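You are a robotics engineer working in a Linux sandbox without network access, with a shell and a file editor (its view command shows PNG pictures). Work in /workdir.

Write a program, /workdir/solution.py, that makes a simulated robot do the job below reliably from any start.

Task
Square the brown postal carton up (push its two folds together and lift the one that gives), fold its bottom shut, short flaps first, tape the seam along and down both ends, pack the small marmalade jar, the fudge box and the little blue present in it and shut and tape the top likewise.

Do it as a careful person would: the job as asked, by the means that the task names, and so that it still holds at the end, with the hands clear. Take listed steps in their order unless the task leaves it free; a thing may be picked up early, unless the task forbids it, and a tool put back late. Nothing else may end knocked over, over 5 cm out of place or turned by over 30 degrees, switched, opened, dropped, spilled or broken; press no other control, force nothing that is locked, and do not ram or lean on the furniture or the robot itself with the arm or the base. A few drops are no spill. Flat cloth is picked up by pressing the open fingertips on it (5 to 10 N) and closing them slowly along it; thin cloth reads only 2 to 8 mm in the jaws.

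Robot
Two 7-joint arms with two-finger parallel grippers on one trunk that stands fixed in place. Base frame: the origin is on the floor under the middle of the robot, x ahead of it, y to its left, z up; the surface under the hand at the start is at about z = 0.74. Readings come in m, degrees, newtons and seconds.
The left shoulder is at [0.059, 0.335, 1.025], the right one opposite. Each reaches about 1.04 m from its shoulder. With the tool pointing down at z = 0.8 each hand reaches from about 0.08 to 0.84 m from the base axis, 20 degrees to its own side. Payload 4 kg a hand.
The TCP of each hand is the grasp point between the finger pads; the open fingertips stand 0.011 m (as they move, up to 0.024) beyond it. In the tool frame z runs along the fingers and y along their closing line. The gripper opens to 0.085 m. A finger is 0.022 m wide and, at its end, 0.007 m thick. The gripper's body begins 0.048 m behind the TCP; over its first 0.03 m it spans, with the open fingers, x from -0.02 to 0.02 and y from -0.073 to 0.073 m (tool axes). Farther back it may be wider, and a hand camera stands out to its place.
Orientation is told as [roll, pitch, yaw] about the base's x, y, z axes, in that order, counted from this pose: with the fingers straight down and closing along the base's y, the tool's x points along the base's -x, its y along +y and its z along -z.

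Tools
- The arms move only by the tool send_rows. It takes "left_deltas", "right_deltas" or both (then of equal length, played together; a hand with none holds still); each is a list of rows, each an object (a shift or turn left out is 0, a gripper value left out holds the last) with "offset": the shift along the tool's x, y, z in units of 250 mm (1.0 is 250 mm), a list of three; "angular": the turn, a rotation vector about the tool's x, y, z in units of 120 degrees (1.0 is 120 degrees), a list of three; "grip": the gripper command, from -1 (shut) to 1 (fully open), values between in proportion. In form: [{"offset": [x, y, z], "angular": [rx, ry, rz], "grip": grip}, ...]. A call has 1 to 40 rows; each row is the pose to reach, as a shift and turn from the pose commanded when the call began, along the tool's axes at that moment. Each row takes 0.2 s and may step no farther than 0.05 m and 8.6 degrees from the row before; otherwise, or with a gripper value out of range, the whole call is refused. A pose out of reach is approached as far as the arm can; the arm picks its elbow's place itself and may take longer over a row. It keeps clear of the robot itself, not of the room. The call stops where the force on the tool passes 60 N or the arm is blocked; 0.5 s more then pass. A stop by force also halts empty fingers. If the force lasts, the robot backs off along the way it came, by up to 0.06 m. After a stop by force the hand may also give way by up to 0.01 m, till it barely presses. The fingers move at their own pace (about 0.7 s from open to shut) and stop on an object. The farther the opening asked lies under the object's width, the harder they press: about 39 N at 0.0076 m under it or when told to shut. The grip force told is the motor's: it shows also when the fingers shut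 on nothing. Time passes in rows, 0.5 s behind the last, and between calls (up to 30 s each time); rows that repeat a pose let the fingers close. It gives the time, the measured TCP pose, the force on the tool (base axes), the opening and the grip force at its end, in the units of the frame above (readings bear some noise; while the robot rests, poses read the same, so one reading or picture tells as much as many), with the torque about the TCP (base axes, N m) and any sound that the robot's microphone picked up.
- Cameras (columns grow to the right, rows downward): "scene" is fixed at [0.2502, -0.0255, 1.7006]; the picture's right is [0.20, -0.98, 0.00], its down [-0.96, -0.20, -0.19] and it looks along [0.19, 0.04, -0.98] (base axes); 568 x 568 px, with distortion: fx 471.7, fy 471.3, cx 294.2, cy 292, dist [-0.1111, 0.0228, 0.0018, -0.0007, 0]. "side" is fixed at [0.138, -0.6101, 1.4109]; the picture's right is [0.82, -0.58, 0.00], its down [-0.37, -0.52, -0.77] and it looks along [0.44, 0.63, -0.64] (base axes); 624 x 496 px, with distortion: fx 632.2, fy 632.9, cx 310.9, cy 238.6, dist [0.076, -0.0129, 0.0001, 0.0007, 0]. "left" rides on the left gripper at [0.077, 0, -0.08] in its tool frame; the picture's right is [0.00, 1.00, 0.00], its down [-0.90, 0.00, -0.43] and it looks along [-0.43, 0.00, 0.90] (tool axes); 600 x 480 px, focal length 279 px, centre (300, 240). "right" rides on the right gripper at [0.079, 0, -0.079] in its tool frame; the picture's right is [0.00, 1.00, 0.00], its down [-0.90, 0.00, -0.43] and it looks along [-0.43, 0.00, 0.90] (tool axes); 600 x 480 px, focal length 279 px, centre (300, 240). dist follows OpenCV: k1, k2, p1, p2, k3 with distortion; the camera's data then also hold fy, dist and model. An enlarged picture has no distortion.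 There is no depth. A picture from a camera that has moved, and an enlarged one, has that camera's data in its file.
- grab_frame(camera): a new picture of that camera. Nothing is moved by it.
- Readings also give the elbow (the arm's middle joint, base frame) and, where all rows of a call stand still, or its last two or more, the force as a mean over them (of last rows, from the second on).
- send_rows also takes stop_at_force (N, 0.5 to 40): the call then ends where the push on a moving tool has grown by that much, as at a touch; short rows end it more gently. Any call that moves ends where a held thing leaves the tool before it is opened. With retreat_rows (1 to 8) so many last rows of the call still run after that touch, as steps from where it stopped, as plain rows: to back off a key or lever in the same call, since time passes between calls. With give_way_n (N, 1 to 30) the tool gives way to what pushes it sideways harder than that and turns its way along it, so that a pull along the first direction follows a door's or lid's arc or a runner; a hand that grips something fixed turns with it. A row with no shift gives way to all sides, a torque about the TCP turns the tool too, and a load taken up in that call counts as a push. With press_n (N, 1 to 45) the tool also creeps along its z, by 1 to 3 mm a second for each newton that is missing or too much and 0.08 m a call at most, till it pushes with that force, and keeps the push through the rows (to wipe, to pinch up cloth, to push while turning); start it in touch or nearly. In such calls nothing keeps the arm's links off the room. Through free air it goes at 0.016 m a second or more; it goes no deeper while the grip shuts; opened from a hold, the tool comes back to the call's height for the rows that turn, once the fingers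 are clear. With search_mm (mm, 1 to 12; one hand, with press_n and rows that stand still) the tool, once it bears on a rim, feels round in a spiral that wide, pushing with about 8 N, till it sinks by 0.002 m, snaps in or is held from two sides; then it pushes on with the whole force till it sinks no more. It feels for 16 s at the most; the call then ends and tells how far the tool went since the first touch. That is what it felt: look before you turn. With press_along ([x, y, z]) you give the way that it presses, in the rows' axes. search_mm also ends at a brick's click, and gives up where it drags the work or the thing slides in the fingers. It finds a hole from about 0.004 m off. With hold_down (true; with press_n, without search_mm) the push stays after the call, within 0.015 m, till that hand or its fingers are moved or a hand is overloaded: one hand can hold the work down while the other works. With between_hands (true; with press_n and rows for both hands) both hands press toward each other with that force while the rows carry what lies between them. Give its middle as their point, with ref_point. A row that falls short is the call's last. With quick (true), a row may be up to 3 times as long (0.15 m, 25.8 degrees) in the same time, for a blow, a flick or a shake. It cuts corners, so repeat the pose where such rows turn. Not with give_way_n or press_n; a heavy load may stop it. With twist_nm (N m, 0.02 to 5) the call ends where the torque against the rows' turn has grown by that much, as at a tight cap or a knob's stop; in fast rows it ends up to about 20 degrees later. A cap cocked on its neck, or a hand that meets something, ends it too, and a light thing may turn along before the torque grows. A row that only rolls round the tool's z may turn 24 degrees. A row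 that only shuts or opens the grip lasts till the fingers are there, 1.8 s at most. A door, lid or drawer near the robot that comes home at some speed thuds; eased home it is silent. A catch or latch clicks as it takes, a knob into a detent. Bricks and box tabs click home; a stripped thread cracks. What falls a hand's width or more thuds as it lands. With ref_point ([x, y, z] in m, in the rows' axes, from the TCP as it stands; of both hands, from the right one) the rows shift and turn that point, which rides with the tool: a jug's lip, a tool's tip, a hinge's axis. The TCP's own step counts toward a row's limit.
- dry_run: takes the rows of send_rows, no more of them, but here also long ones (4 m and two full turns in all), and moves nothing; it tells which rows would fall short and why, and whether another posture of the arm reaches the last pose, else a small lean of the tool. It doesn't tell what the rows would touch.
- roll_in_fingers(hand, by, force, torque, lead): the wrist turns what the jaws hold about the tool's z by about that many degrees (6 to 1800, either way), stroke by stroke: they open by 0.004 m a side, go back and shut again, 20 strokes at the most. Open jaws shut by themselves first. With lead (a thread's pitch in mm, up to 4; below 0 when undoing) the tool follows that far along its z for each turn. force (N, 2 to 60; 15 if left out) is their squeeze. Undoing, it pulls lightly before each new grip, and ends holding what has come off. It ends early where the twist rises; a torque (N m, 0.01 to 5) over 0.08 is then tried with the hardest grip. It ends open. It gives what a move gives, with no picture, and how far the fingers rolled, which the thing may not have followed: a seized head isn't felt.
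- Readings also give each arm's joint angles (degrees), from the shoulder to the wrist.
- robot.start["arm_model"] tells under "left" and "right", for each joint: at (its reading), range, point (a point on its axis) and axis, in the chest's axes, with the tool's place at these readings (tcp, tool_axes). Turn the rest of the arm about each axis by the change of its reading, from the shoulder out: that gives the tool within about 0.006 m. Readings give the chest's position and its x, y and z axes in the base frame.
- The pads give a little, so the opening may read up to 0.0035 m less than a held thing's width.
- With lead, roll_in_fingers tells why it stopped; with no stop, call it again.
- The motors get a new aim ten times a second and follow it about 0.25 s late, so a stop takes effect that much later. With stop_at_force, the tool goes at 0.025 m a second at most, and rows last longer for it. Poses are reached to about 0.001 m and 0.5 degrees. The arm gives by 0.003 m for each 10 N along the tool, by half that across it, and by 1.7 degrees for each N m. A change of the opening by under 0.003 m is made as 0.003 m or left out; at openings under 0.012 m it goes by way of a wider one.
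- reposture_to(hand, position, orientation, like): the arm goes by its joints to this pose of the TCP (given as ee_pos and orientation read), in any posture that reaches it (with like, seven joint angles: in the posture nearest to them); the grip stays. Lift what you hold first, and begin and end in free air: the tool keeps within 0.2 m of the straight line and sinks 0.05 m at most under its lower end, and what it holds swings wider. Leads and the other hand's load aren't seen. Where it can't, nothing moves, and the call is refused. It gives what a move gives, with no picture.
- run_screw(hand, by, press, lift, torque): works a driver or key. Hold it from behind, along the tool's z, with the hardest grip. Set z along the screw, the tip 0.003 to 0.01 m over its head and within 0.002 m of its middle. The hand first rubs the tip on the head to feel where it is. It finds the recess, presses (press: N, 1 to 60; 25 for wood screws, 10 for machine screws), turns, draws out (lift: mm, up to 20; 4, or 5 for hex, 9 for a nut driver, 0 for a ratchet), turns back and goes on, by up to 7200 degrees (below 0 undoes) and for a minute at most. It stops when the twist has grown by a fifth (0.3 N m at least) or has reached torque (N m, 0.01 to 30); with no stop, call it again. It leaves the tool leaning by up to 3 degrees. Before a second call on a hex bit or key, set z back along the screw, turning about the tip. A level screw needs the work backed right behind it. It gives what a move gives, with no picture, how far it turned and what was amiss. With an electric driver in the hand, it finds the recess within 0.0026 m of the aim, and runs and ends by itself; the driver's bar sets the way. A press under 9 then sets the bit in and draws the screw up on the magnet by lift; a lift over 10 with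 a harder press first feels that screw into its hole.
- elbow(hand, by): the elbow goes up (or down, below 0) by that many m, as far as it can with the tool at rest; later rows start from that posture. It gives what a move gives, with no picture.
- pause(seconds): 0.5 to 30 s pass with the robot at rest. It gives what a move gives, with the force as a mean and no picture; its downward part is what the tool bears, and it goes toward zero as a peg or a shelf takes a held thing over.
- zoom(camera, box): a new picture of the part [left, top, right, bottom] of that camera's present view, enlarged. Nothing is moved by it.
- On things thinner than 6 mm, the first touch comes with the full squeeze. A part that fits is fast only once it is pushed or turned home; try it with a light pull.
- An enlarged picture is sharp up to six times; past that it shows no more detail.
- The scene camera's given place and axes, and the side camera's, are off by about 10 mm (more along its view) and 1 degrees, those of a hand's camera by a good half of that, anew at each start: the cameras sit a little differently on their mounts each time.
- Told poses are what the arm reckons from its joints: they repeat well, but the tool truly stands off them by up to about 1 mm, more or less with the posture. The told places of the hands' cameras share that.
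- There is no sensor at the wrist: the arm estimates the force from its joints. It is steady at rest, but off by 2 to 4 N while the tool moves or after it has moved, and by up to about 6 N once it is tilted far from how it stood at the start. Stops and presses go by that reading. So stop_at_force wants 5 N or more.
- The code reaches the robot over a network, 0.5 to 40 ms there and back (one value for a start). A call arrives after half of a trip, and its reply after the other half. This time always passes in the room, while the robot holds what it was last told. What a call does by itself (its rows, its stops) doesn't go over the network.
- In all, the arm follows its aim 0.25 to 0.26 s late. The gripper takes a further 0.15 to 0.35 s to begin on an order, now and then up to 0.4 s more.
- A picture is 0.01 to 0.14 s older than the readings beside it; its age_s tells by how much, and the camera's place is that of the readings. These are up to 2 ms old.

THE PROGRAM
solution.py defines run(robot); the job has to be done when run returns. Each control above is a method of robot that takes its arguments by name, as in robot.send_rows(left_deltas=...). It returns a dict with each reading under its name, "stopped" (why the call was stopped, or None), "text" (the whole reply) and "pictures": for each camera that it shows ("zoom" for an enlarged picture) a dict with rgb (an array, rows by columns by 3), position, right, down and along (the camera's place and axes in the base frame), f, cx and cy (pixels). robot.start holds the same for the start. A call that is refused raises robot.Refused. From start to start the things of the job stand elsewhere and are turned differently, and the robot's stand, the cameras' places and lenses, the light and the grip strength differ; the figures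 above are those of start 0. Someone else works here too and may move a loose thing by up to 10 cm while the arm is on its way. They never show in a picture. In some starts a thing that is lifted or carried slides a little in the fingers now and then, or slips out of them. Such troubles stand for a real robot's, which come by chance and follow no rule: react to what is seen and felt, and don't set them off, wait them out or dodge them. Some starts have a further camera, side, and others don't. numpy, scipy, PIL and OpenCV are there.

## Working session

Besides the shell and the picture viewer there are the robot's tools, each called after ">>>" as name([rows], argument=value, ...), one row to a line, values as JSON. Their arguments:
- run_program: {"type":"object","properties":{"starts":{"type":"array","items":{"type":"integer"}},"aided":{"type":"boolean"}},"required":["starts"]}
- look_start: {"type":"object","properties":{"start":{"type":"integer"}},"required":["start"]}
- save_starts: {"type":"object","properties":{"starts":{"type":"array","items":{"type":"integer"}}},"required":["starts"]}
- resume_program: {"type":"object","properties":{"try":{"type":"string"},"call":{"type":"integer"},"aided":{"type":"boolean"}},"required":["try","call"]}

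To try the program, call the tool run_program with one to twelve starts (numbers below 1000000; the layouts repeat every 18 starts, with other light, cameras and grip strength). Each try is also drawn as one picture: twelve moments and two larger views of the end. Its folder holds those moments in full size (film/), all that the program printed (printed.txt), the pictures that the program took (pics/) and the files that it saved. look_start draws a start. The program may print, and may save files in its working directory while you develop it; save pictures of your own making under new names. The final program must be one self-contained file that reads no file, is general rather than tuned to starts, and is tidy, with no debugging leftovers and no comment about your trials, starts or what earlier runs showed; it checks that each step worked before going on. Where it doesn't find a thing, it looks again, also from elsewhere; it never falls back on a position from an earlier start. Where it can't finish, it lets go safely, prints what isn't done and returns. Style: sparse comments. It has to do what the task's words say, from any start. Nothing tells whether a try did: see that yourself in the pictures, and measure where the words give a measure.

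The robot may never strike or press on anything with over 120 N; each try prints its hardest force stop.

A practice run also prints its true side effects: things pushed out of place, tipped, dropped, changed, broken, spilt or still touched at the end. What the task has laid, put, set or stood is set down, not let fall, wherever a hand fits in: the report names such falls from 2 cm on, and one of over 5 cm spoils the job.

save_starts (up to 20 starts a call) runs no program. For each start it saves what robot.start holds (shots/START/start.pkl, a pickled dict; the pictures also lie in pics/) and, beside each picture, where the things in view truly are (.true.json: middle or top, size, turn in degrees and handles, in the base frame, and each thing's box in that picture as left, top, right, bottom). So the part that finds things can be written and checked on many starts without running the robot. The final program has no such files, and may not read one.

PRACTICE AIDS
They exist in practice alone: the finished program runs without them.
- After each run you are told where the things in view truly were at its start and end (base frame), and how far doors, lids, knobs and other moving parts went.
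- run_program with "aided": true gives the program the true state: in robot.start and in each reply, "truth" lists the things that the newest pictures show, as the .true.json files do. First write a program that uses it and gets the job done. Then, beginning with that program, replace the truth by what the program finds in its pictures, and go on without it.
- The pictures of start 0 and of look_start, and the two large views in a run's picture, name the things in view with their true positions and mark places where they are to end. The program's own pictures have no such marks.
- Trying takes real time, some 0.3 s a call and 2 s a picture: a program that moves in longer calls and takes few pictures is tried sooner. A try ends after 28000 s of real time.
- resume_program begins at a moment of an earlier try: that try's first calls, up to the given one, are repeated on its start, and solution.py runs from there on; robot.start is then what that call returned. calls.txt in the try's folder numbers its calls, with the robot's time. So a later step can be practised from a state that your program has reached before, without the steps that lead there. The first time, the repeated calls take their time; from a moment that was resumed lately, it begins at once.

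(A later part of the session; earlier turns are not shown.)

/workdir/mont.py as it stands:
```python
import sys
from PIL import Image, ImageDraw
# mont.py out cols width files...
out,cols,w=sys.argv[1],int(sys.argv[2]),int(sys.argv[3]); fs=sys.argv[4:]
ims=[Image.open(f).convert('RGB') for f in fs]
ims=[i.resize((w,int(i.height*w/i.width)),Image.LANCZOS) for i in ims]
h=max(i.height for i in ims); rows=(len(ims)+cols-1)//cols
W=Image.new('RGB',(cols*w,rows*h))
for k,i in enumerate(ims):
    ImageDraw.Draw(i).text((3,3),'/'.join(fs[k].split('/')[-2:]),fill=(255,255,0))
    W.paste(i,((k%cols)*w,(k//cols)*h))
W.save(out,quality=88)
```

View /workdir/v/a.jpg

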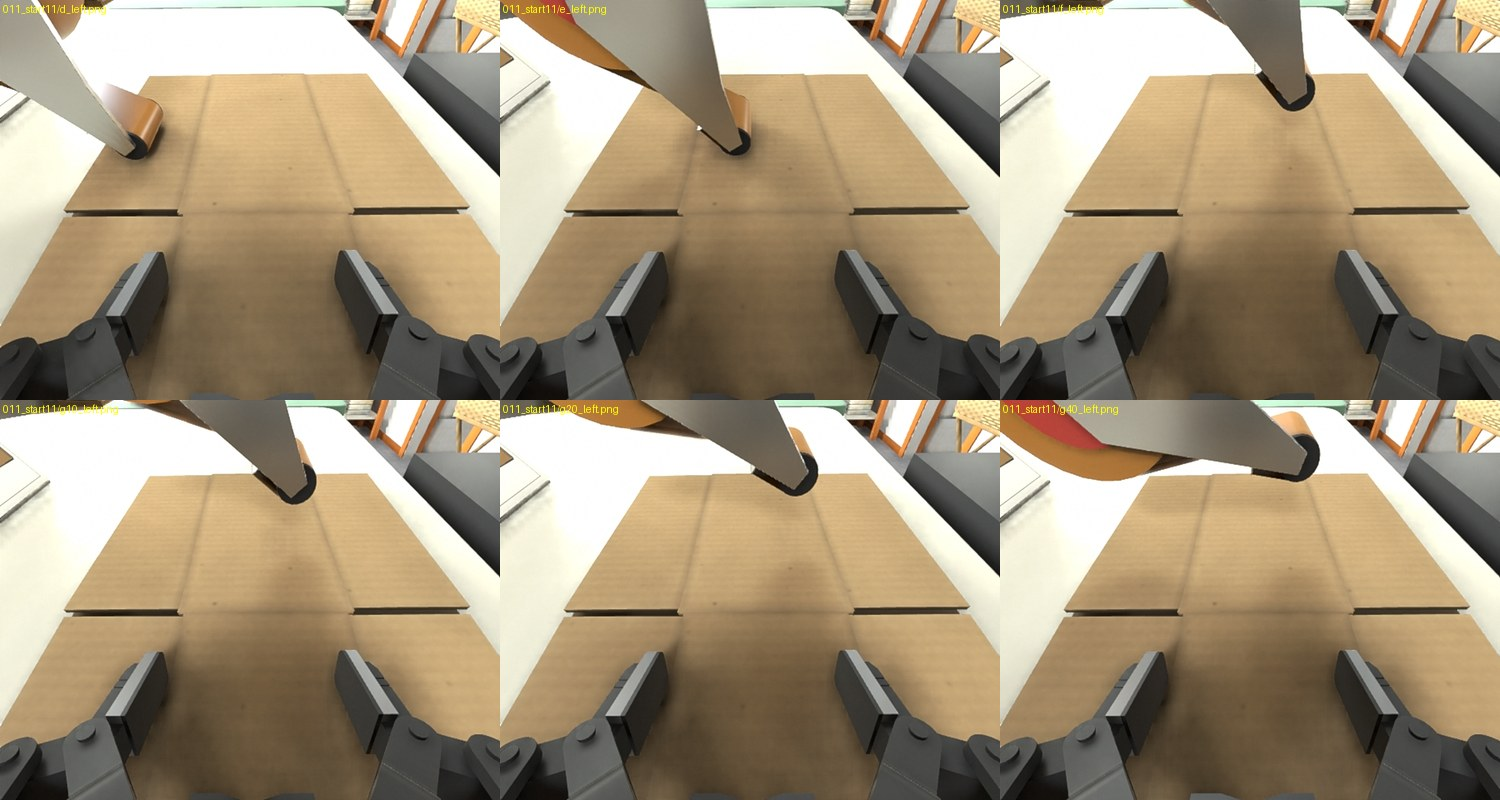

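```bash
cd /workdir
cat > src/base.py <<'E'
import re

import cv2
import numpy as np
from scipy.optimize import least_squares
from scipy.spatial.transform import Rotation as Rot

X, Y, Z = np.eye(3)
DOWN = np.diag([-1.0, 1.0, -1.0])
HANDS = ("left", "right")
SIDE = {"left": 1, "right": -1}
OPEN = 0.085

# The carton's inner length and width, wall height, flap length and board thickness.
LENGTH, WIDTH, HEIGHT, FLAP, BOARD = 0.21, 0.15, 0.111, 0.0755, 0.0035


class Trouble(Exception):
    pass


def vec(*a):
    return np.array(a, float)


def unit(v):
    return np.asarray(v, float) / np.linalg.norm(v)


def sin(deg):
    return np.sin(np.radians(deg))


def cos(deg):
    return np.cos(np.radians(deg))


def turn(axis, deg):
    return Rot.from_rotvec(unit(axis) * np.radians(deg)).as_matrix()


def pose(p=(0, 0, 0), R=np.eye(3)):
    T = np.eye(4)
    T[:3, :3], T[:3, 3] = R, p
    return T


def flat(x, y, z, yaw):
    return pose((x, y, z), turn(Z, yaw))


def yaw_of(T):
    return np.degrees(np.arctan2(T[1, 0], T[0, 0]))


def wrap(deg, period=360):
    return (deg + period / 2) % period - period / 2


def inv(T):
    return np.linalg.inv(T)


def apply(T, P):
    return np.asarray(P, float) @ T[:3, :3].T + T[:3, 3]


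def shifted(T, d):
    return pose(T[:3, 3] + d, T[:3, :3])


def about(point, axis, deg):
    R = turn(axis, deg)
    return pose(point - R @ point, R)


def blend(A, B, t):
    w = Rot.from_matrix(B[:3, :3] @ A[:3, :3].T).as_rotvec()
    return pose(A[:3, 3] + t * (B[:3, 3] - A[:3, 3]), Rot.from_rotvec(w * t).as_matrix() @ A[:3, :3])


def gap(A, B):
    return (np.linalg.norm(A[:3, 3] - B[:3, 3]),
            np.degrees(Rot.from_matrix(B[:3, :3] @ A[:3, :3].T).magnitude()))


def axes(z, x):
    z = unit(z)
    x = unit(x - z * (x @ z))
    return np.c_[x, np.cross(z, x), z]


def tip_length(opening):
    return np.sqrt(0.0575 ** 2 - (opening / 2 - 0.0057) ** 2) - 0.033


def tip_at(point, R, opening, edge=0):
    """The TCP pose that puts the fingertips' middle (or their edge at tool x = edge * 11 mm) at the point."""
    return pose(np.asarray(point, float) - R @ vec(0.011 * edge, 0, tip_length(opening)), R)


def inward(hand, tilt, camera):
    """Fingers down and tilted toward the other hand, with the camera on the outer (1) or inner (-1) side."""
    s = SIDE[hand]
    return turn(X, -s * tilt) @ axes(-Z, s * camera * Y)


class Bot:
    def __init__(self, robot):
        self.robot = robot
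        self.last = robot.start
        self.cmd = {h: self.measured(h) for h in HANDS}
        self.holding = {h: None for h in HANDS}

    def measured(self, h):
        R = Rot.from_euler("xyz", self.last[h + "_orientation"], degrees=True).as_matrix() @ DOWN
        return pose(self.last[h + "_ee_pos"], R)

    def force(self, h):
        return np.array(self.last[h + "_wrist_force"])

    def opening(self, h):
        return self.last[h + "_opening"]

    def tip(self, h, edge=0):
        return apply(self.measured(h), (0.011 * edge, 0, tip_length(self.opening(h))))

    def rows(self, h, path, grip=None):
        back = inv(self.cmd[h])
        out = []
        for T in path:
            D = back @ T
            row = {"offset": (D[:3, 3] / 0.25).tolist(),
                   "angular": (np.degrees(Rot.from_matrix(D[:3, :3]).as_rotvec()) / 120).tolist()}
            if grip is not None:
                row["grip"] = float(np.clip(grip / OPEN * 2 - 1, -1, 1))
            out.append(row)
        return out

    def subdivide(self, ways, step, deg):
        paths = {h: [] for h in ways}
        at = dict(self.cmd)
        for goals in zip(*ways.values()):
            gaps = [gap(at[h], T) for h, T in zip(ways, goals)]
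            n = max(1, int(np.ceil(max(max(d / step, a / deg) for d, a in gaps) - 1e-6)))
            for h, T in zip(ways, goals):
                paths[h] += [blend(at[h], T, (i + 1) / n) for i in range(n)]
                at[h] = T
        return paths

    def move(self, ways, step=0.04, deg=8.0, grip=None, **options):
        """Takes each hand through its poses, in step with the other. Returns why it was stopped, if it was."""
        ways = {h: [w] if isinstance(w, np.ndarray) else list(w) for h, w in ways.items()}
        for _ in range(60):
            paths = self.subdivide(ways, step, deg)
            total = len(next(iter(paths.values())))
            n = 1
            while n < min(total, 40) and all(gap(self.cmd[h], paths[h][n])[1] < 170 for h in ways):
                n += 1
            self.last = self.robot.send_rows(
                **{h + "_deltas": self.rows(h, paths[h][:n], grip) for h in ways}, **options)
            why = self.last["stopped"]
            for h in ways:
                self.cmd[h] = self.measured(h) if why else paths[h][n - 1]
            if why:
                if "left the tool" not in why or any(self.holding[h] and h + " hand" in why for h in HANDS):
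                    return why
                row = re.search(r"row (\d+)", why)
                n = min(int(row.group(1)), n) - 1 if row else n - 1
            elif n == total:
                return None
            ways = {h: paths[h][n:] for h in ways}
        return "the move was interrupted again and again"

    def grip(self, hands, opening):
        return self.move({h: [self.cmd[h]] * 2 for h in hands}, grip=opening)

    def heading(self, h, T):
        """The tool's roll, counted within the range that the wrist's last joint allows."""
        swing = Rot.align_vectors([T[:3, 2]], [-Z])[0]
        roll = yaw_of(swing.as_matrix().T @ T[:3, :3] @ DOWN)
        return swing.as_rotvec(), wrap(roll - 145 * SIDE[h]) + 145 * SIDE[h]

    def travel(self, goals, height=0.0, grip=None):
        """Up to the height, across while the wrists turn the way that they can, and down to the goals."""
        ways = {}
        n = 1
        for h, T in goals.items():
            (s0, r0), (s1, r1) = self.heading(h, self.cmd[h]), self.heading(h, T)
            a, b = (shifted(P, Z * max(0, height - P[2, 3])) for P in (self.cmd[h], T))
            n = max(n, int(np.hypot(r1 - r0, np.degrees(np.linalg.norm(s1 - s0))) / 7) + 1, int(gap(a, b)[0] / 0.04) + 1)
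            ways[h] = (a, b, s0, s1, r0, r1)
        for h, (a, b, s0, s1, r0, r1) in ways.items():
            ways[h] = [pose(blend(a, b, t)[:3, 3],
                            Rot.from_rotvec(s0 + t * (s1 - s0)).as_matrix() @ turn(Z, r0 + t * (r1 - r0)) @ DOWN)
                       for t in np.linspace(0, 1, n + 1)] + [goals[h]]
        return self.move(ways, step=0.045, deg=8.5, grip=grip)
E
cat > src/dev.py <<'E'

import pickle
_LOG=open('log.txt','w')
def log(*a):
    _LOG.write(' '.join(str(np.round(x,4).tolist()) if isinstance(x,(np.ndarray,float)) else str(x) for x in a)+'\n'); _LOG.flush()
def save(name,r):
    p=next(iter(r['pictures'].values()))
    cv2.imwrite(name+'.png',p['rgb'][...,::-1])
    pickle.dump(dict(p,truth=r.get('truth')),open(name+'.pkl','wb'))
def tr(r):
    return {t['name'].replace('brown postal carton','c').strip():t for t in r.get('truth',[])}
def extra(r):
    s=''
    for k in r:
        if not any(w in k for w in ('ee_pos','orientation','force','torque','opening','joint','elbow','chest','truth','pictures','text','clock','stopped','arm_model')): s+=' !%s:%s'%(k,r[k])
    if r['stopped']: s+=' STOP '+r['stopped'][:70]
    return s
class Spy:
    def __init__(s,robot): s.r=robot; s.start=robot.start; s.Refused=robot.Refused; s.n=0
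    def __getattr__(s,k):
        def f(**kw):
            r=getattr(s.r,k)(**kw); s.n+=1
            if k not in('grab_frame','zoom','dry_run') and extra(r): log('   #%d'%s.n,extra(r))
            return r
        return f
def state(b,tag=''):
    r=b.last; T=tr(r)
    s='#%d %s'%(getattr(b.robot,'n',0),tag)
    if 'c' in T: s+=' C%s y%s t%s'%(T['c']['centre'],T['c'].get('yaw'),T['c'].get('tilt'))
    s+=' '+' '.join('%s=%d'%(''.join(w[0] for w in n.split()[1:]),round(t['now'])) for n,t in sorted(T.items()) if 'now' in t and abs(t['now'])>0.5)
    s+=' FL%s FR%s'%(np.round(r['left_wrist_force']).astype(int).tolist(),np.round(r['right_wrist_force']).astype(int).tolist())
    log(s)
def joints(b): log('   q',*[np.round(b.last[h+'_joint angles']).astype(int).tolist() for h in HANDS])
def snap(b,name,cams=('side',)):
    for c in cams:
        r=b.robot.grab_frame(camera=c); save(name+'_'+c,r)
        if 'truth' in r: b.last['truth']=r['truth']
def gun(b,tag=''):
    r=b.last; T=tr(r); g=T.get('red tape gun',{})
    s='#%d %s gun %s y%s t%s FR%s TR%s op%.4f q%s'%(getattr(b.robot,'n',0),tag,g.get('centre'),g.get('yaw'),g.get('tilt'),r['right_wrist_force'],r['right_torque'],r['right_opening'],np.round(r['right_joint angles']).astype(int).tolist())
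    if g: s+=' inhand %s'%apply(inv(b.measured('right')),g['centre']).round(3).tolist()
    s+=' '.join(str(T[n]) for n in T if 'tape' in n and 'gun' not in n)
    log(s)
E
cat > src/x1.py <<'E'

def square(b,F):
    """F: frame on the table under the flat carton's middle, y toward the left fold"""
    w=0.05; half=(LENGTH+WIDTH)/2
    def hands(a,press,lift=0.0,radius=WIDTH,tilt=None):
        tilt=np.interp(a,[45,112],[12,42]) if tilt is None else tilt
        yl=-half+LENGTH+WIDTH*cos(a)
        d=unit((0,yl+half,-WIDTH*sin(a)))*press/2
        return {'left':F@tip_at(vec(0,yl-d[1],BOARD+lift),inward('left',tilt,1),w,-1),
                'right':F@tip_at(vec(0,-half,BOARD+radius*sin(a)+lift)+d,inward('right',12,-1),w,1)}
    def path(*keys): return {h:[k[h] for k in keys] for h in HANDS}
    b.travel(hands(2,-0.012,0.05),1.0,grip=w); joints(b)
    snap(b,'s',('scene',))
    b.move(hands(2,-0.012),step=0.008); state(b)
    b.move(path(hands(2,0.008),hands(5,0.012),hands(5,0.03),hands(10,0.03),hands(15,0.024),hands(25,0.016)),step=0.003); state(b,25)
    log(np.linalg.norm(b.tip('left',-1)-b.tip('right',1)))
    for seg in ((30,40,50,60),(70,80,90),(100,112)):
        b.move(path(*[hands(a,np.interp(a,[25,60,90],[0.016,0.01,0.006])) for a in seg]),step=0.008); state(b,seg[-1])
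    snap(b,'a')
    L=b.cmd['left']; yh=-half+WIDTH*cos(112)
    R=lambda a,r=WIDTH-0.002:F@tip_at(vec(0,yh-r*cos(a),BOARD+r*sin(a)),inward('right',12,-1),w,1)
    b.move({'left':[F@tip_at(vec(0,yh+LENGTH+0.07,0.03),inward('left',25,1),w,-1),F@tip_at(vec(0,yh+LENGTH+0.18,0.1),inward('left',25,1),w,-1)]},step=0.02); state(b,'left off')
    for a in (120,130,140,150):
        b.move({'right':R(a)},step=0.008); state(b,a)
    snap(b,'b')
    for a in (130,110,100,90,80,70):
        b.move({'right':R(a,WIDTH-0.002)},step=0.008); state(b,a)
    snap(b,'c',('side','scene')); state(b); joints(b)

def run(robot):
    b=Bot(Spy(robot))
    square(b,flat(0.4,-0.19,0.74,0))
E
cat src/base.py src/dev.py src/x1.py > solution.py
```

```text
(no output)
```

>>> run_program(starts=[11], aided=true)

```text
start 11: the program ran to its end; ended at 49 s after 26 calls; force stops 0; side effects: none; picture: runs/012_start11/film.png
truly, at the start (base frame, m): brown postal carton middle [0.4, -0.115, 0.742], turned -90.0 degrees; small marmalade jar middle [0.466, 0.098, 0.772], turned -97.0 degrees; brown postal carton inside top [0.35, -0.115, 0.818], turned -90.0 degrees; fudge box middle [0.387, 0.108, 0.76], turned -94.0 degrees; little blue present middle [0.308, 0.118, 0.762], turned -99.0 degrees; brown postal carton back top flap middle [0.494, -0.265, 0.751], turned to 0.0 degrees (shut 90.0, open 0.0); brown postal carton right top flap middle [0.49, -0.295, 0.744], turned to -0.0 degrees (shut 90.0, open 0.0); brown postal carton back wall middle [0.4, -0.265, 0.751], turned to 178.0 degrees (shut 90.0, open 0.0); brown postal carton right wall middle [0.4, -0.295, 0.744], turned to 2.0 degrees (shut 90.0, open 0.0); red present tray middle [0.387, 0.108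, 0.746], turned -97.0 degrees; brown postal carton front top flap middle [0.494, -0.115, 0.742], turned to 0.0 degrees (shut 90.0, open 0.0); brown postal carton left top flap middle [0.49, -0.085, 0.748], turned to 0.0 degrees (shut 90.0, open 0.0); brown postal carton back bottom flap middle [0.306, -0.265, 0.751], turned to 0.0 degrees (shut 90.0, open 0.0); brown postal carton left wall middle [0.4, -0.085, 0.748], turned to 2.0 degrees (shut 90.0, open 0.0); brown postal carton right bottom flap middle [0.31, -0.295, 0.744], turned to -0.0 degrees (shut 90.0, open 0.0); carton leaflet middle [0.76, -0.17, 0.873], turned -90.0 degrees
truly, at the end (base frame, m): brown postal carton middle [0.402, -0.208, 0.742], turned -91.0 degrees; small marmalade jar middle [0.466, 0.098, 0.772], turned -97.0 degrees; fudge box middle [0.387, 0.108, 0.76], turned -94.0 degrees; little blue present middle [0.308, 0.118, 0.762], turned -99.0 degrees; brown postal carton left wall middle [0.404, -0.106, 0.819], turned to 86.1 degrees (shut 90.0, open 0.0); brown postal carton left bottom flap middle [0.314, -0.104, 0.819], turned to 0.0 degrees (shut 90.0, open 0.0); brown postal carton left top flap middle [0.494, -0.108, 0.819], turned to 0.0 degrees (shut 90.0, open 0.0); red tape gun middle [0.42, -0.51, 0.769], turned 0.0 degrees; red present tray middle [0.387, 0.108, 0.746], turned -97.0 degrees; brown postal carton right wall middle [0.399, -0.32, 0.818], turned to 86.1 degrees (shut 90.0, open 0.0); brown postal carton back wall middle [0.401, -0.218, 0.895], turned to 93.9 degrees (shut 90.0, open 0.0); brown postal carton right top flap middle [0.489, -0.322, 0.818], turned to -0.0 degrees (shut 90.0, open 0.0); brown postal carton right bottom flap middle [0.309,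 -0.318, 0.818], turned to -0.0 degrees (shut 90.0, open 0.0); brown postal carton back bottom flap middle [0.308, -0.216, 0.895], turned to 0.0 degrees (shut 90.0, open 0.0); brown postal carton back top flap middle [0.495, -0.22, 0.895], turned to 0.0 degrees (shut 90.0, open 0.0); brown postal carton front bottom flap middle [0.308, -0.206, 0.742], turned to 0.1 degrees (shut 90.0, open 0.0)
truly, parts that move: brown postal carton back top flap turns from 90 (shut) to 0 (open) degrees: 0 at the start, 0 to 0 on the way, 0 at the end; brown postal carton right top flap turns from 90 (shut) to 0 (open) degrees: -0 at the start, -0 to -0 on the way, -0 at the end; brown postal carton back wall turns from 90 (shut) to 0 (open) degrees: 178 at the start, 45 to 178 on the way, 93.9 at the end; brown postal carton right wall turns from 90 (shut) to 0 (open) degrees: 2 at the start, 2 to 135 on the way, 86.1 at the end; brown postal carton front top flap turns from 90 (shut) to 0 (open) degrees: 0 at the start, 0 to 0.1 on the way, 0.1 at the end; brown postal carton left top flap turns from 90 (shut) to 0 (open) degrees: 0 at the start, 0 to 0 on the way, 0 at the end; brown postal carton back bottom flap turns from 90 (shut) to 0 (open) degrees: 0 at the start, 0 to 0 on the way, 0 at the end; brown postal carton left wall turns from 90 (shut) to 0 (open) degrees: 2 at the start, 2 to 135 on the way, 86.1 at the end
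```

```bash
cd /workdir; R=$(ls -d runs/* | tail -1); cut -c1-250 $R/log.txt; python3 mont.py v/a.jpg 3 450 $R/[a-c]_side.png
```

```text
   q [40, 35, 5, 110, -26, 31, -105] [-43, 33, -31, 120, 9, 34, 98]
#4  C[0.4, -0.115, 0.742] y-90.0 t0 bw=178 lw=2 rw=2 FL[0, 2, 4] FR[2, 0, 1]
#5 25 C[0.403, -0.128, 0.742] y-90.0 t0 bw=155 lw=25 rw=25 FL[4, 16, 6] FR[1, -14, 3]
0.3508
#6 60 C[0.403, -0.189, 0.743] y-90.0 t1 bw=118 lw=62 rw=62 FL[0, 15, 11] FR[2, -6, 5]
   #7  STOP stopped in row 6 (left hand): the held thing left the tool; the comman
#8 90 C[0.406, -0.267, 0.746] y-92.0 t2 bw=86 lw=94 rw=94 FL[0, 9, 15] FR[2, -3, 5]
   #9  STOP stopped in row 3 (left hand): the held thing left the tool; the comman
#10 112 C[0.405, -0.331, 0.749] y-94.0 t3 bw=60 lw=120 rw=120 FL[0, 12, 8] FR[1, -8, 1]
#12 left off C[0.404, -0.326, 0.742] y-93.0 t0 bw=65 lw=115 rw=115 FL[2, -2, 1] FR[0, -1, 2]
#13 120 C[0.404, -0.326, 0.742] y-93.0 t0 bw=58 lw=122 rw=122 FL[2, -2, 2] FR[3, -2, 3]
#14 130 C[0.404, -0.326, 0.742] y-93.0 t0 bw=48 lw=132 rw=132 FL[1, -2, 2] FR[2, -1, 0]
#15 140 C[0.405, -0.318, 0.742] y-93.0 t0 bw=45 lw=135 rw=135 FL[2, -2, 2] FR[0, -11, 28]
   #16  STOP stopped in row 4 (right hand): the held thing left the tool; the comma
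#17 150 C[0.401, -0.213, 0.742] y-92.0 t0 bw=72 lw=108 rw=108 FL[1, -2, 2] FR[0, -2, 0]
#19 130 C[0.402, -0.208, 0.742] y-91.0 t0 bw=94 lw=86 rw=86 FL[1, -2, 2] FR[0, 1, -1]
#20 110 C[0.402, -0.208, 0.742] y-91.0 t0 bw=94 lw=86 rw=86 FL[1, -2, 2] FR[2, -1, 0]
#21 100 C[0.402, -0.208, 0.742] y-91.0 t0 bw=94 lw=86 rw=86 FL[1, -2, 2] FR[0, 0, 0]
#22 90 C[0.402, -0.208, 0.742] y-91.0 t0 bw=94 lw=86 rw=86 FL[1, -2, 2] FR[0, -1, 0]
#23 80 C[0.402, -0.208, 0.742] y-91.0 t0 bw=94 lw=86 rw=86 FL[1, -2, 2] FR[1, -2, -2]
#24 70 C[0.402, -0.208, 0.742] y-91.0 t0 bw=94 lw=86 rw=86 FL[1, -2, 2] FR[0, -1, 1]
#26  C[0.402, -0.208, 0.742] y-91.0 t0 bw=94 lw=86 rw=86 FL[1, -2, 2] FR[0, -1, 1]
   q [26, 32, -9, 112, -38, 27, -90] [-59, 29, -35, 106, 6, 56, 113]
```

View /workdir/v/a.jpg

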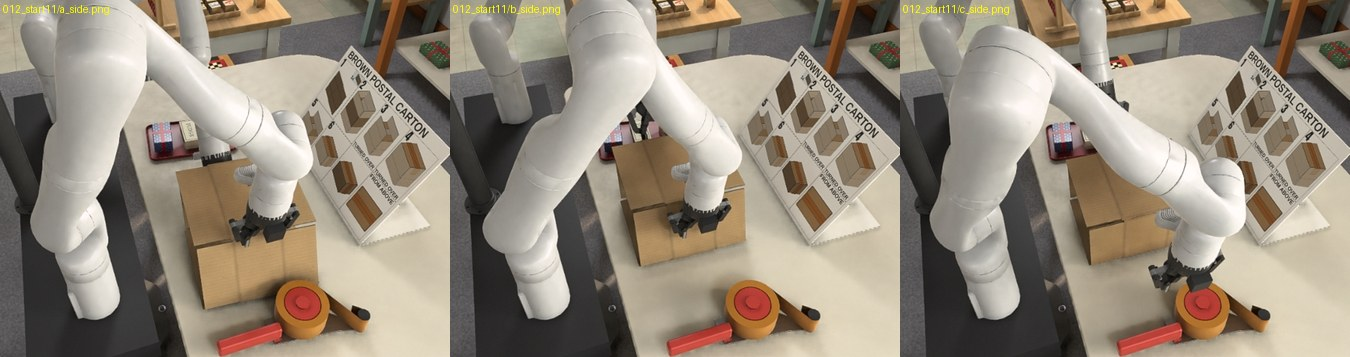

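```bash
cd /workdir
cat > src/x1.py <<'E'

def path(*keys): return {h:[k[h] for k in keys] for h in keys[0]}
def quarter(b,F,z0,z1,dx=0):
    def hands(out,swing,z,x=0):
        M=F@pose((x,0,z),turn(Y,swing))
        return {h:M@tip_at((0,SIDE[h]*(LENGTH/2+BOARD+out),0),inward(h,58,-1),OPEN,1) for h in HANDS}
    b.travel(hands(0.03,-45,z0+0.03),1.02,grip=OPEN); joints(b)
    b.move(hands(0.015,-45,z0),step=0.02)
    b.move(hands(-0.004,-45,z0),step=0.003); state(b,'squeeze'); snap(b,'a'); joints(b)
    keys=[hands(-0.004,a-45,z0*cos(a)+z1*sin(a)+0.012,dx*a/90) for a in range(0,91,10)]
    b.move(path(*keys),step=0.015,deg=5); state(b,'turned'); joints(b)
    b.move(hands(-0.004,45,z1+0.001,dx),step=0.003); state(b,'down'); snap(b,'b')
    b.move(hands(0.03,45,z1+0.001,dx),step=0.005); state(b,'released')

def run(robot):
    b=Bot(Spy(robot))
    snap(b,'s',('scene',))
    quarter(b,flat(0.4015,-0.213,0.74,0),WIDTH/2+BOARD,HEIGHT/2+FLAP,0.04)
    F=flat(0.4415,-0.213,0.74,0)
    zh=FLAP+HEIGHT-BOARD
    w=0.0
    def short(a,r,off=0.0):
        return {h:F@tip_at((0,SIDE[h]*(LENGTH/2-r*sin(a)+(BOARD+off)*cos(a)),zh+r*cos(a)+(BOARD+off)*sin(a)),inward(h,np.interp(a,[0,60,120],[20,10,0]),1),w,np.interp(a,[70,95],[-1,1])) for h in HANDS}
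    b.travel(short(0,0.06,0.03),1.1,grip=w); joints(b); snap(b,'c',('scene','side')); state(b)
    for a in (0,30,60,90):
        b.move(short(a,0.05),step=0.006); state(b,a)
    snap(b,'d',('side','left'))
    b.move(short(45,0.05),step=0.006); snap(b,'s',('scene',)); state(b,'back')
    for a in (90,105,120,135,150):
        b.move(short(a,0.045),step=0.004); state(b,a)
        if b.force('left')[2]>8: break
    snap(b,'e',('side','left'))
    b.move(path(short(90,0.05),short(45,0.05)),step=0.006); snap(b,'f',('scene','side')); state(b,'back')
E
cat src/base.py src/dev.py src/x1.py > solution.py
```

```text
(no output)
```

>>> resume_program(try="012_start11", call=26, aided=true)

```text
start 11: the program ran to its end; ended at 98 s after 31 calls; force stops 0; side effects: none; picture: runs/013_start11/film.png
truly, at the start (base frame, m): brown postal carton middle [0.4, -0.115, 0.742], turned -90.0 degrees; small marmalade jar middle [0.466, 0.098, 0.772], turned -97.0 degrees; brown postal carton inside top [0.35, -0.115, 0.818], turned -90.0 degrees; fudge box middle [0.387, 0.108, 0.76], turned -94.0 degrees; little blue present middle [0.308, 0.118, 0.762], turned -99.0 degrees; brown postal carton back top flap middle [0.494, -0.265, 0.751], turned to 0.0 degrees (shut 90.0, open 0.0); brown postal carton right top flap middle [0.49, -0.295, 0.744], turned to -0.0 degrees (shut 90.0, open 0.0); brown postal carton back wall middle [0.4, -0.265, 0.751], turned to 178.0 degrees (shut 90.0, open 0.0); brown postal carton right wall middle [0.4, -0.295, 0.744], turned to 2.0 degrees (shut 90.0, open 0.0); red present tray middle [0.387, 0.108, 0.746], turned -97.0 degrees; brown postal carton front top flap middle [0.494, -0.115, 0.742], turned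 to 0.0 degrees (shut 90.0, open 0.0); brown postal carton left top flap middle [0.49, -0.085, 0.748], turned to 0.0 degrees (shut 90.0, open 0.0); brown postal carton back bottom flap middle [0.306, -0.265, 0.751], turned to 0.0 degrees (shut 90.0, open 0.0); brown postal carton left wall middle [0.4, -0.085, 0.748], turned to 2.0 degrees (shut 90.0, open 0.0); brown postal carton right bottom flap middle [0.31, -0.295, 0.744], turned to -0.0 degrees (shut 90.0, open 0.0); carton leaflet middle [0.76, -0.17, 0.873], turned -90.0 degrees
truly, at the end (base frame, m): brown postal carton middle [0.364, -0.21, 0.871], turned -90.0 degrees; small marmalade jar middle [0.466, 0.098, 0.772], turned -97.0 degrees; brown postal carton inside top [0.44, -0.211, 0.921], turned -90.0 degrees; fudge box middle [0.387, 0.108, 0.76], turned -94.0 degrees; little blue present middle [0.308, 0.118, 0.762], turned -99.0 degrees; brown postal carton left bottom flap middle [0.44, -0.142, 0.934], turned to 73.9 degrees (shut 90.0, open 0.0); brown postal carton right bottom flap middle [0.441, -0.283, 0.934], turned to 74.1 degrees (shut 90.0, open 0.0); brown postal carton right wall middle [0.44, -0.319, 0.871], turned to 88.5 degrees (shut 90.0, open 0.0); brown postal carton left wall middle [0.441, -0.106, 0.871], turned to 88.5 degrees (shut 90.0, open 0.0); brown postal carton back bottom flap middle [0.517, -0.215, 0.965], turned to 0.0 degrees (shut 90.0, open 0.0); brown postal carton front bottom flap middle [0.364, -0.21, 0.965], turned to 0.1 degrees (shut 90.0, open 0.0); brown postal carton back wall middle [0.517, -0.215, 0.871], turned to 91.5 degrees (shut 90.0, open 0.0); brown postal carton right top flap middle [0.44, -0.319, 0.782], turned to 0.0 degrees (shut 90.0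, open 0.0); brown postal carton left top flap middle [0.441, -0.106, 0.782], turned to -0.0 degrees (shut 90.0, open 0.0); brown postal carton back top flap middle [0.517, -0.215, 0.778], turned to 1.0 degrees (shut 90.0, open 0.0); brown postal carton front top flap middle [0.364, -0.21, 0.778], turned to 0.8 degrees (shut 90.0, open 0.0)
truly, parts that move: brown postal carton back top flap turns from 90 (shut) to 0 (open) degrees: 0 at the start, 0 to 1.2 on the way, 1 at the end; brown postal carton right top flap turns from 90 (shut) to 0 (open) degrees: -0 at the start, -0 to -0 on the way, 0 at the end; brown postal carton back wall turns from 90 (shut) to 0 (open) degrees: 178 at the start, 45 to 178 on the way, 91.5 at the end; brown postal carton right wall turns from 90 (shut) to 0 (open) degrees: 2 at the start, 2 to 135 on the way, 88.5 at the end; brown postal carton front top flap turns from 90 (shut) to 0 (open) degrees: 0 at the start, 0 to 1 on the way, 0.8 at the end; brown postal carton left top flap turns from 90 (shut) to 0 (open) degrees: 0 at the start, 0 to 0 on the way, -0 at the end; brown postal carton back bottom flap turns from 90 (shut) to 0 (open) degrees: 0 at the start, 0 to 0 on the way, 0 at the end; brown postal carton left wall turns from 90 (shut) to 0 (open) degrees: 2 at the start, 2 to 135 on the way, 88.5 at the end
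```

```bash
cd /workdir; R=$(ls -d runs/* | tail -1); cut -c1-250 $R/log.txt; python3 mont.py v/a.jpg 3 450 $R/[a-f]_side.png
```

```text
   q [-12, 81, -60, 139, 8, -56, 122] [-93, 81, -65, 118, 8, 39, 153]
#5 squeeze C[0.402, -0.215, 0.742] y-91.0 t0 bw=89 lw=91 rw=91 FL[1, 7, 0] FR[2, -9, 0]
   q [-7, 86, -58, 135, 9, -59, 122] [-91, 85, -62, 122, 11, 31, 154]
#7 turned C[0.365, -0.214, 0.883] y-90.0 t91 bw=89 lw=91 rw=91 FL[0, 5, 2] FR[0, -8, 0]
   q [-8, 68, -47, 90, -35, 47, 74] [-50, 68, -41, 80, -11, 89, 82]
#8 down C[0.364, -0.214, 0.873] y-90.0 t90 bw=90 lw=90 rw=90 FL[1, 4, 7] FR[-1, -8, 2]
#10 released C[0.364, -0.212, 0.871] y-90.0 t90 bw=91 lw=89 rw=89 FL[1, -4, 1] FR[0, -2, 2]
   q [33, 25, -5, 86, -17, 58, -119] [-28, 18, -9, 98, -17, 72, -65]
#13  C[0.364, -0.212, 0.871] y-90.0 t90 bw=91 lw=89 rw=89 FL[2, -1, 1] FR[0, 0, 0]
#14 0 C[0.364, -0.212, 0.871] y-90.0 t90 bw=91 lw=89 rw=89 FL[2, 0, 3] FR[3, -2, 0]
#15 30 C[0.365, -0.211, 0.872] y-90.0 t90 btf=1 bw=91 lbf=28 lw=89 rbf=26 rw=89 FL[1, 6, 1] FR[0, -7, 1]
#16 60 C[0.364, -0.211, 0.871] y-90.0 t90 btf=1 bw=91 lbf=57 lw=89 rbf=56 rw=89 FL[1, 6, 3] FR[0, -4, 3]
#17 90 C[0.364, -0.211, 0.871] y-90.0 t90 btf=1 bw=91 lbf=85 lw=89 rbf=86 rw=89 FL[1, 4, 5] FR[2, -2, 4]
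#21 back C[0.364, -0.211, 0.871] y-90.0 t90 btf=1 bw=91 lbf=45 lw=89 rbf=43 rw=89 FL[2, 0, 0] FR[1, -1, 2]
#22 90 C[0.364, -0.211, 0.871] y-90.0 t90 btf=1 bw=91 ftf=1 lbf=86 lw=89 rbf=86 rw=89 FL[1, 2, 6] FR[0, -2, 5]
#23 105 C[0.364, -0.211, 0.871] y-90.0 t90 btf=1 bw=91 lbf=100 lw=89 rbf=100 rw=89 FL[0, 3, 7] FR[0, -2, 4]
#24 120 C[0.364, -0.211, 0.871] y-90.0 t90 btf=1 bw=91 ftf=1 lbf=113 lw=89 rbf=115 rw=89 FL[-1, 2, 7] FR[1, -2, 4]
#25 135 C[0.364, -0.211, 0.871] y-90.0 t90 btf=1 bw=91 ftf=1 lbf=127 lw=89 rbf=128 rw=89 FL[0, 0, 5] FR[-1, 2, 3]
#26 150 C[0.364, -0.211, 0.871] y-90.0 t90 btf=1 bw=91 ftf=1 lbf=143 lw=89 rbf=143 rw=89 FL[0, -3, 2] FR[1, 4, 2]
#31 back C[0.364, -0.21, 0.871] y-90.0 t90 btf=1 bw=92 ftf=1 lbf=74 lw=88 rbf=74 rw=88 FL[2, -2, -1] FR[2, 0, -1]
```

View /workdir/v/a.jpg

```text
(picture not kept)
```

```bash
cd /workdir
cp src/x1.py src/old13.py; tail -3 runs/013_start11/calls.txt; cat > src/x1.py <<'E'

def path(*keys): return {h:[k[h] for k in keys] for h in keys[0]}
def run(robot):
    b=Bot(Spy(robot))
    snap(b,'s',('scene',))
    F=flat(0.4405,-0.2125,0.74,0)
    zh=FLAP+HEIGHT-BOARD
    def short(a,r,off=0.0,F=F):
        return {h:F@tip_at((0,SIDE[h]*(LENGTH/2-r*sin(a)+(BOARD+off)*cos(a)),zh+r*cos(a)+(BOARD+off)*sin(a)),inward(h,np.interp(a,[0,60,120],[20,10,0]),1),0,np.interp(a,[70,95],[-1,1])) for h in HANDS}
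    b.move(path(*[short(a,0.05) for a in (70,90,110,130,150)]),step=0.008); state(b)
    for a in (160,170,175):
        b.move(short(a,0.05),step=0.004); state(b,a)
    G=lambda a,z: flat(0.4405,-0.2125,0.74+z,a)
    b.move(path(*[short(175,0.05,F=G(a,0.01)) for a in range(0,-61,-10)]),step=0.01,deg=4); state(b,'yawed'); joints(b)
    F=G(-60,0)
    b.move(short(175,0.05,F=F),step=0.004); state(b); snap(b,'a')
    b.move(path(*[short(a,0.05,F=F) for a in (150,130,110,90,70,50)]),step=0.008); snap(b,'b',('side','scene')); state(b,'back')
    F=G(30,0); zh+=BOARD
    def long(a,r,off=0.0):
        return {h:F@tip_at((0,SIDE[h]*(WIDTH/2-r*sin(a)+(BOARD+off)*cos(a)),zh+r*cos(a)+(BOARD+off)*sin(a)),inward(h,25,1),0.07,np.interp(a,[60,70],[-1,1])) for h in HANDS}
    b.travel(long(0,0.06,0.03),1.1,grip=0.07); joints(b); state(b)
    for a in (0,10,30,60,75,90):
        b.move(long(a,np.interp(a,[60,70],[0.06,0.04])),step=0.006); state(b,a)
    snap(b,'c')
    b.last=b.robot.pause(seconds=10); state(b)
    b.move(path(*[long(a,np.interp(a,[60,70],[0.06,0.04])) for a in (70,60,30)]),step=0.006); snap(b,'d',('side','scene')); state(b)
E
cat src/base.py src/dev.py src/x1.py > solution.py
```

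```text
55 98.2 s send_rows
56 98.2 s grab_frame
57 98.2 s grab_frame
```

>>> resume_program(try="013_start11", call=57, aided=true)

```text
start 11: the program ran to its end; ended at 142 s after 24 calls; force stops 0; side effects: none; picture: runs/014_start11/film.png
truly, at the start (base frame, m): brown postal carton middle [0.4, -0.115, 0.742], turned -90.0 degrees; small marmalade jar middle [0.466, 0.098, 0.772], turned -97.0 degrees; brown postal carton inside top [0.35, -0.115, 0.818], turned -90.0 degrees; fudge box middle [0.387, 0.108, 0.76], turned -94.0 degrees; little blue present middle [0.308, 0.118, 0.762], turned -99.0 degrees; brown postal carton back top flap middle [0.494, -0.265, 0.751], turned to 0.0 degrees (shut 90.0, open 0.0); brown postal carton right top flap middle [0.49, -0.295, 0.744], turned to -0.0 degrees (shut 90.0, open 0.0); brown postal carton back wall middle [0.4, -0.265, 0.751], turned to 178.0 degrees (shut 90.0, open 0.0); brown postal carton right wall middle [0.4, -0.295, 0.744], turned to 2.0 degrees (shut 90.0, open 0.0); red present tray middle [0.387, 0.108, 0.746], turned -97.0 degrees; brown postal carton front top flap middle [0.494, -0.115, 0.742], turned to 0.0 degrees (shut 90.0, open 0.0); brown postal carton left top flap middle [0.49, -0.085, 0.748], turned to 0.0 degrees (shut 90.0, open 0.0); brown postal carton back bottom flap middle [0.306, -0.265, 0.751], turned to 0.0 degrees (shut 90.0, open 0.0); brown postal carton left wall middle [0.4, -0.085, 0.748], turned to 2.0 degrees (shut 90.0, open 0.0); brown postal carton right bottom flap middle [0.31, -0.295, 0.744], turned to -0.0 degrees (shut 90.0, open 0.0); carton leaflet middle [0.76, -0.17, 0.873], turned -90.0 degrees
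truly, at the end (base frame, m): brown postal carton middle [0.394, -0.133, 0.871], turned -142.0 degrees; small marmalade jar middle [0.466, 0.098, 0.772], turned -97.0 degrees; brown postal carton inside top [0.442, -0.193, 0.921], turned -142.0 degrees; fudge box middle [0.387, 0.108, 0.76], turned -94.0 degrees; little blue present middle [0.308, 0.118, 0.762], turned -99.0 degrees; brown postal carton left bottom flap middle [0.493, -0.151, 0.914], turned to 103.4 degrees (shut 90.0, open 0.0); brown postal carton front bottom flap middle [0.394, -0.133, 0.965], turned to -0.1 degrees (shut 90.0, open 0.0); brown postal carton back bottom flap middle [0.485, -0.258, 0.965], turned to -0.0 degrees (shut 90.0, open 0.0); brown postal carton right bottom flap middle [0.386, -0.24, 0.916], turned to 101.2 degrees (shut 90.0, open 0.0); brown postal carton left wall middle [0.523, -0.129, 0.871], turned to 87.4 degrees (shut 90.0, open 0.0); brown postal carton right wall middle [0.356, -0.262, 0.871], turned to 87.4 degrees (shut 90.0, open 0.0); brown postal carton back wall middle [0.485, -0.258, 0.871], turned to 92.6 degrees (shut 90.0, open 0.0); brown postal carton left top flap middle [0.523, -0.129, 0.782], turned to -0.0 degrees (shut 90.0, open 0.0); brown postal carton front top flap middle [0.395, -0.134, 0.778], turned to 1.1 degrees (shut 90.0, open 0.0); brown postal carton back top flap middle [0.484, -0.257, 0.778], turned to 0.6 degrees (shut 90.0, open 0.0); brown postal carton right top flap middle [0.356, -0.261, 0.782], turned to 0.0 degrees (shut 90.0, open 0.0)
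truly, parts that move: brown postal carton back top flap turns from 90 (shut) to 0 (open) degrees: 0 at the start, 0 to 1.2 on the way, 0.6 at the end; brown postal carton right top flap turns from 90 (shut) to 0 (open) degrees: -0 at the start, -0 to -0 on the way, 0 at the end; brown postal carton back wall turns from 90 (shut) to 0 (open) degrees: 178 at the start, 89 to 178 on the way, 92.6 at the end; brown postal carton right wall turns from 90 (shut) to 0 (open) degrees: 2 at the start, 2 to 91 on the way, 87.4 at the end; brown postal carton front top flap turns from 90 (shut) to 0 (open) degrees: 0 at the start, 0 to 1.4 on the way, 1.1 at the end; brown postal carton left top flap turns from 90 (shut) to 0 (open) degrees: 0 at the start, 0 to 0 on the way, -0 at the end; brown postal carton back bottom flap turns from 90 (shut) to 0 (open) degrees: 0 at the start, 0 to 0 on the way, -0 at the end; brown postal carton left wall turns from 90 (shut) to 0 (open) degrees: 2 at the start, 2 to 91 on the way, 87.4 at the end
```

```bash
cd /workdir; R=$(ls -d runs/* | tail -1); cut -c1-250 $R/log.txt; python3 mont.py v/a.jpg 4 400 $R/[a-f]_side.png
```

```text
#2  C[0.363, -0.21, 0.871] y-90.0 t90 bw=92 ftf=1 lbf=146 lw=88 rbf=145 rw=88 FL[-1, -2, 2] FR[1, 3, 2]
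#3 160 C[0.363, -0.21, 0.871] y-90.0 t90 bw=92 ftf=1 lbf=156 lw=88 rbf=154 rw=88 FL[-3, -3, 4] FR[-1, 3, 0]
#4 170 C[0.363, -0.211, 0.872] y-90.0 t90 btf=1 bw=92 ftf=1 lbf=166 lw=88 rbf=164 rw=88 FL[-1, -4, 3] FR[1, 3, 1]
#5 175 C[0.363, -0.211, 0.872] y-90.0 t90 btf=1 bw=92 ftf=1 lbf=171 lw=88 rbf=168 rw=88 FL[-1, -5, 1] FR[1, 3, 0]
#6 yawed C[0.402, -0.145, 0.88] y-150.0 t89 btf=1 bw=92 ftf=1 lbf=172 lw=88 rbf=168 rw=88 FL[-2, 0, 0] FR[4, 0, -1]
   q [45, 60, -8, 34, 6, 86, -80] [14, 13, 1, 122, 0, 46, -163]
#7  C[0.403, -0.145, 0.872] y-150.0 t90 btf=1 bw=92 ftf=1 lbf=172 lw=88 rbf=169 rw=88 FL[-2, 0, 2] FR[3, 0, 3]
#11 back C[0.404, -0.145, 0.871] y-150.0 t90 btf=1 bw=92 ftf=1 lbf=103 lw=88 rbf=101 rw=88 FL[1, -2, 2] FR[1, -1, 0]
   #12  !left hand out of reach, approached as far as the arm can:row 1 (row 1: joint 4 at its end (1 is at the shoulder); short by 0.041 m and 0.0 degrees)
   #13  !right hand out of reach, approached as far as the arm can:row 15 (row 15: joint 6, 7 at its end (1 is at the shoulder); short by 0.005 m and 8.0 degrees)
   q [24, 48, -28, 52, 1, 79, -108] [-110, -72, -28, 122, -50, 118, -175]
#13  C[0.395, -0.133, 0.871] y-142.0 t90 btf=1 bw=93 ftf=1 lbf=103 lw=87 rbf=101 rw=87 FL[1, -1, 0] FR[2, -1, 0]
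#14 0 C[0.394, -0.133, 0.871] y-142.0 t90 btf=1 bw=93 ftf=1 lbf=103 lw=87 rbf=101 rw=87 FL[1, 1, 0] FR[0, -1, -1]
#15 10 C[0.394, -0.133, 0.871] y-142.0 t90 btf=1 bw=93 ftf=1 lbf=103 lw=87 rbf=101 rw=87 FL[2, 0, 0] FR[1, -1, -1]
#16 30 C[0.394, -0.133, 0.871] y-142.0 t90 btf=1 bw=93 ftf=1 lbf=103 lw=87 rbf=101 rw=87 FL[1, 1, 1] FR[2, -1, 1]
#17 60 C[0.394, -0.133, 0.871] y-142.0 t90 btf=1 bw=93 ftf=1 lbf=103 lw=87 rbf=101 rw=87 FL[2, 0, 3] FR[0, 0, 0]
#18 75 C[0.394, -0.133, 0.871] y-142.0 t90 btf=1 bw=93 ftf=1 lbf=103 lw=87 rbf=101 rw=87 FL[1, 1, 2] FR[2, -1, 2]
#19 90 C[0.394, -0.133, 0.871] y-142.0 t90 btf=1 bw=93 ftf=1 lbf=106 lw=87 rbf=101 rw=87 FL[-1, -1, 2] FR[1, -2, 1]
#21  C[0.395, -0.133, 0.871] y-142.0 t90 btf=1 bw=93 ftf=1 lbf=106 lw=87 rbf=101 rw=87 FL[-1, -1, 2] FR[2, -2, 1]
#24  C[0.394, -0.133, 0.871] y-142.0 t90 btf=1 bw=93 ftf=1 lbf=103 lw=87 rbf=101 rw=87 FL[0, -1, -1] FR[2, -1, 0]
```

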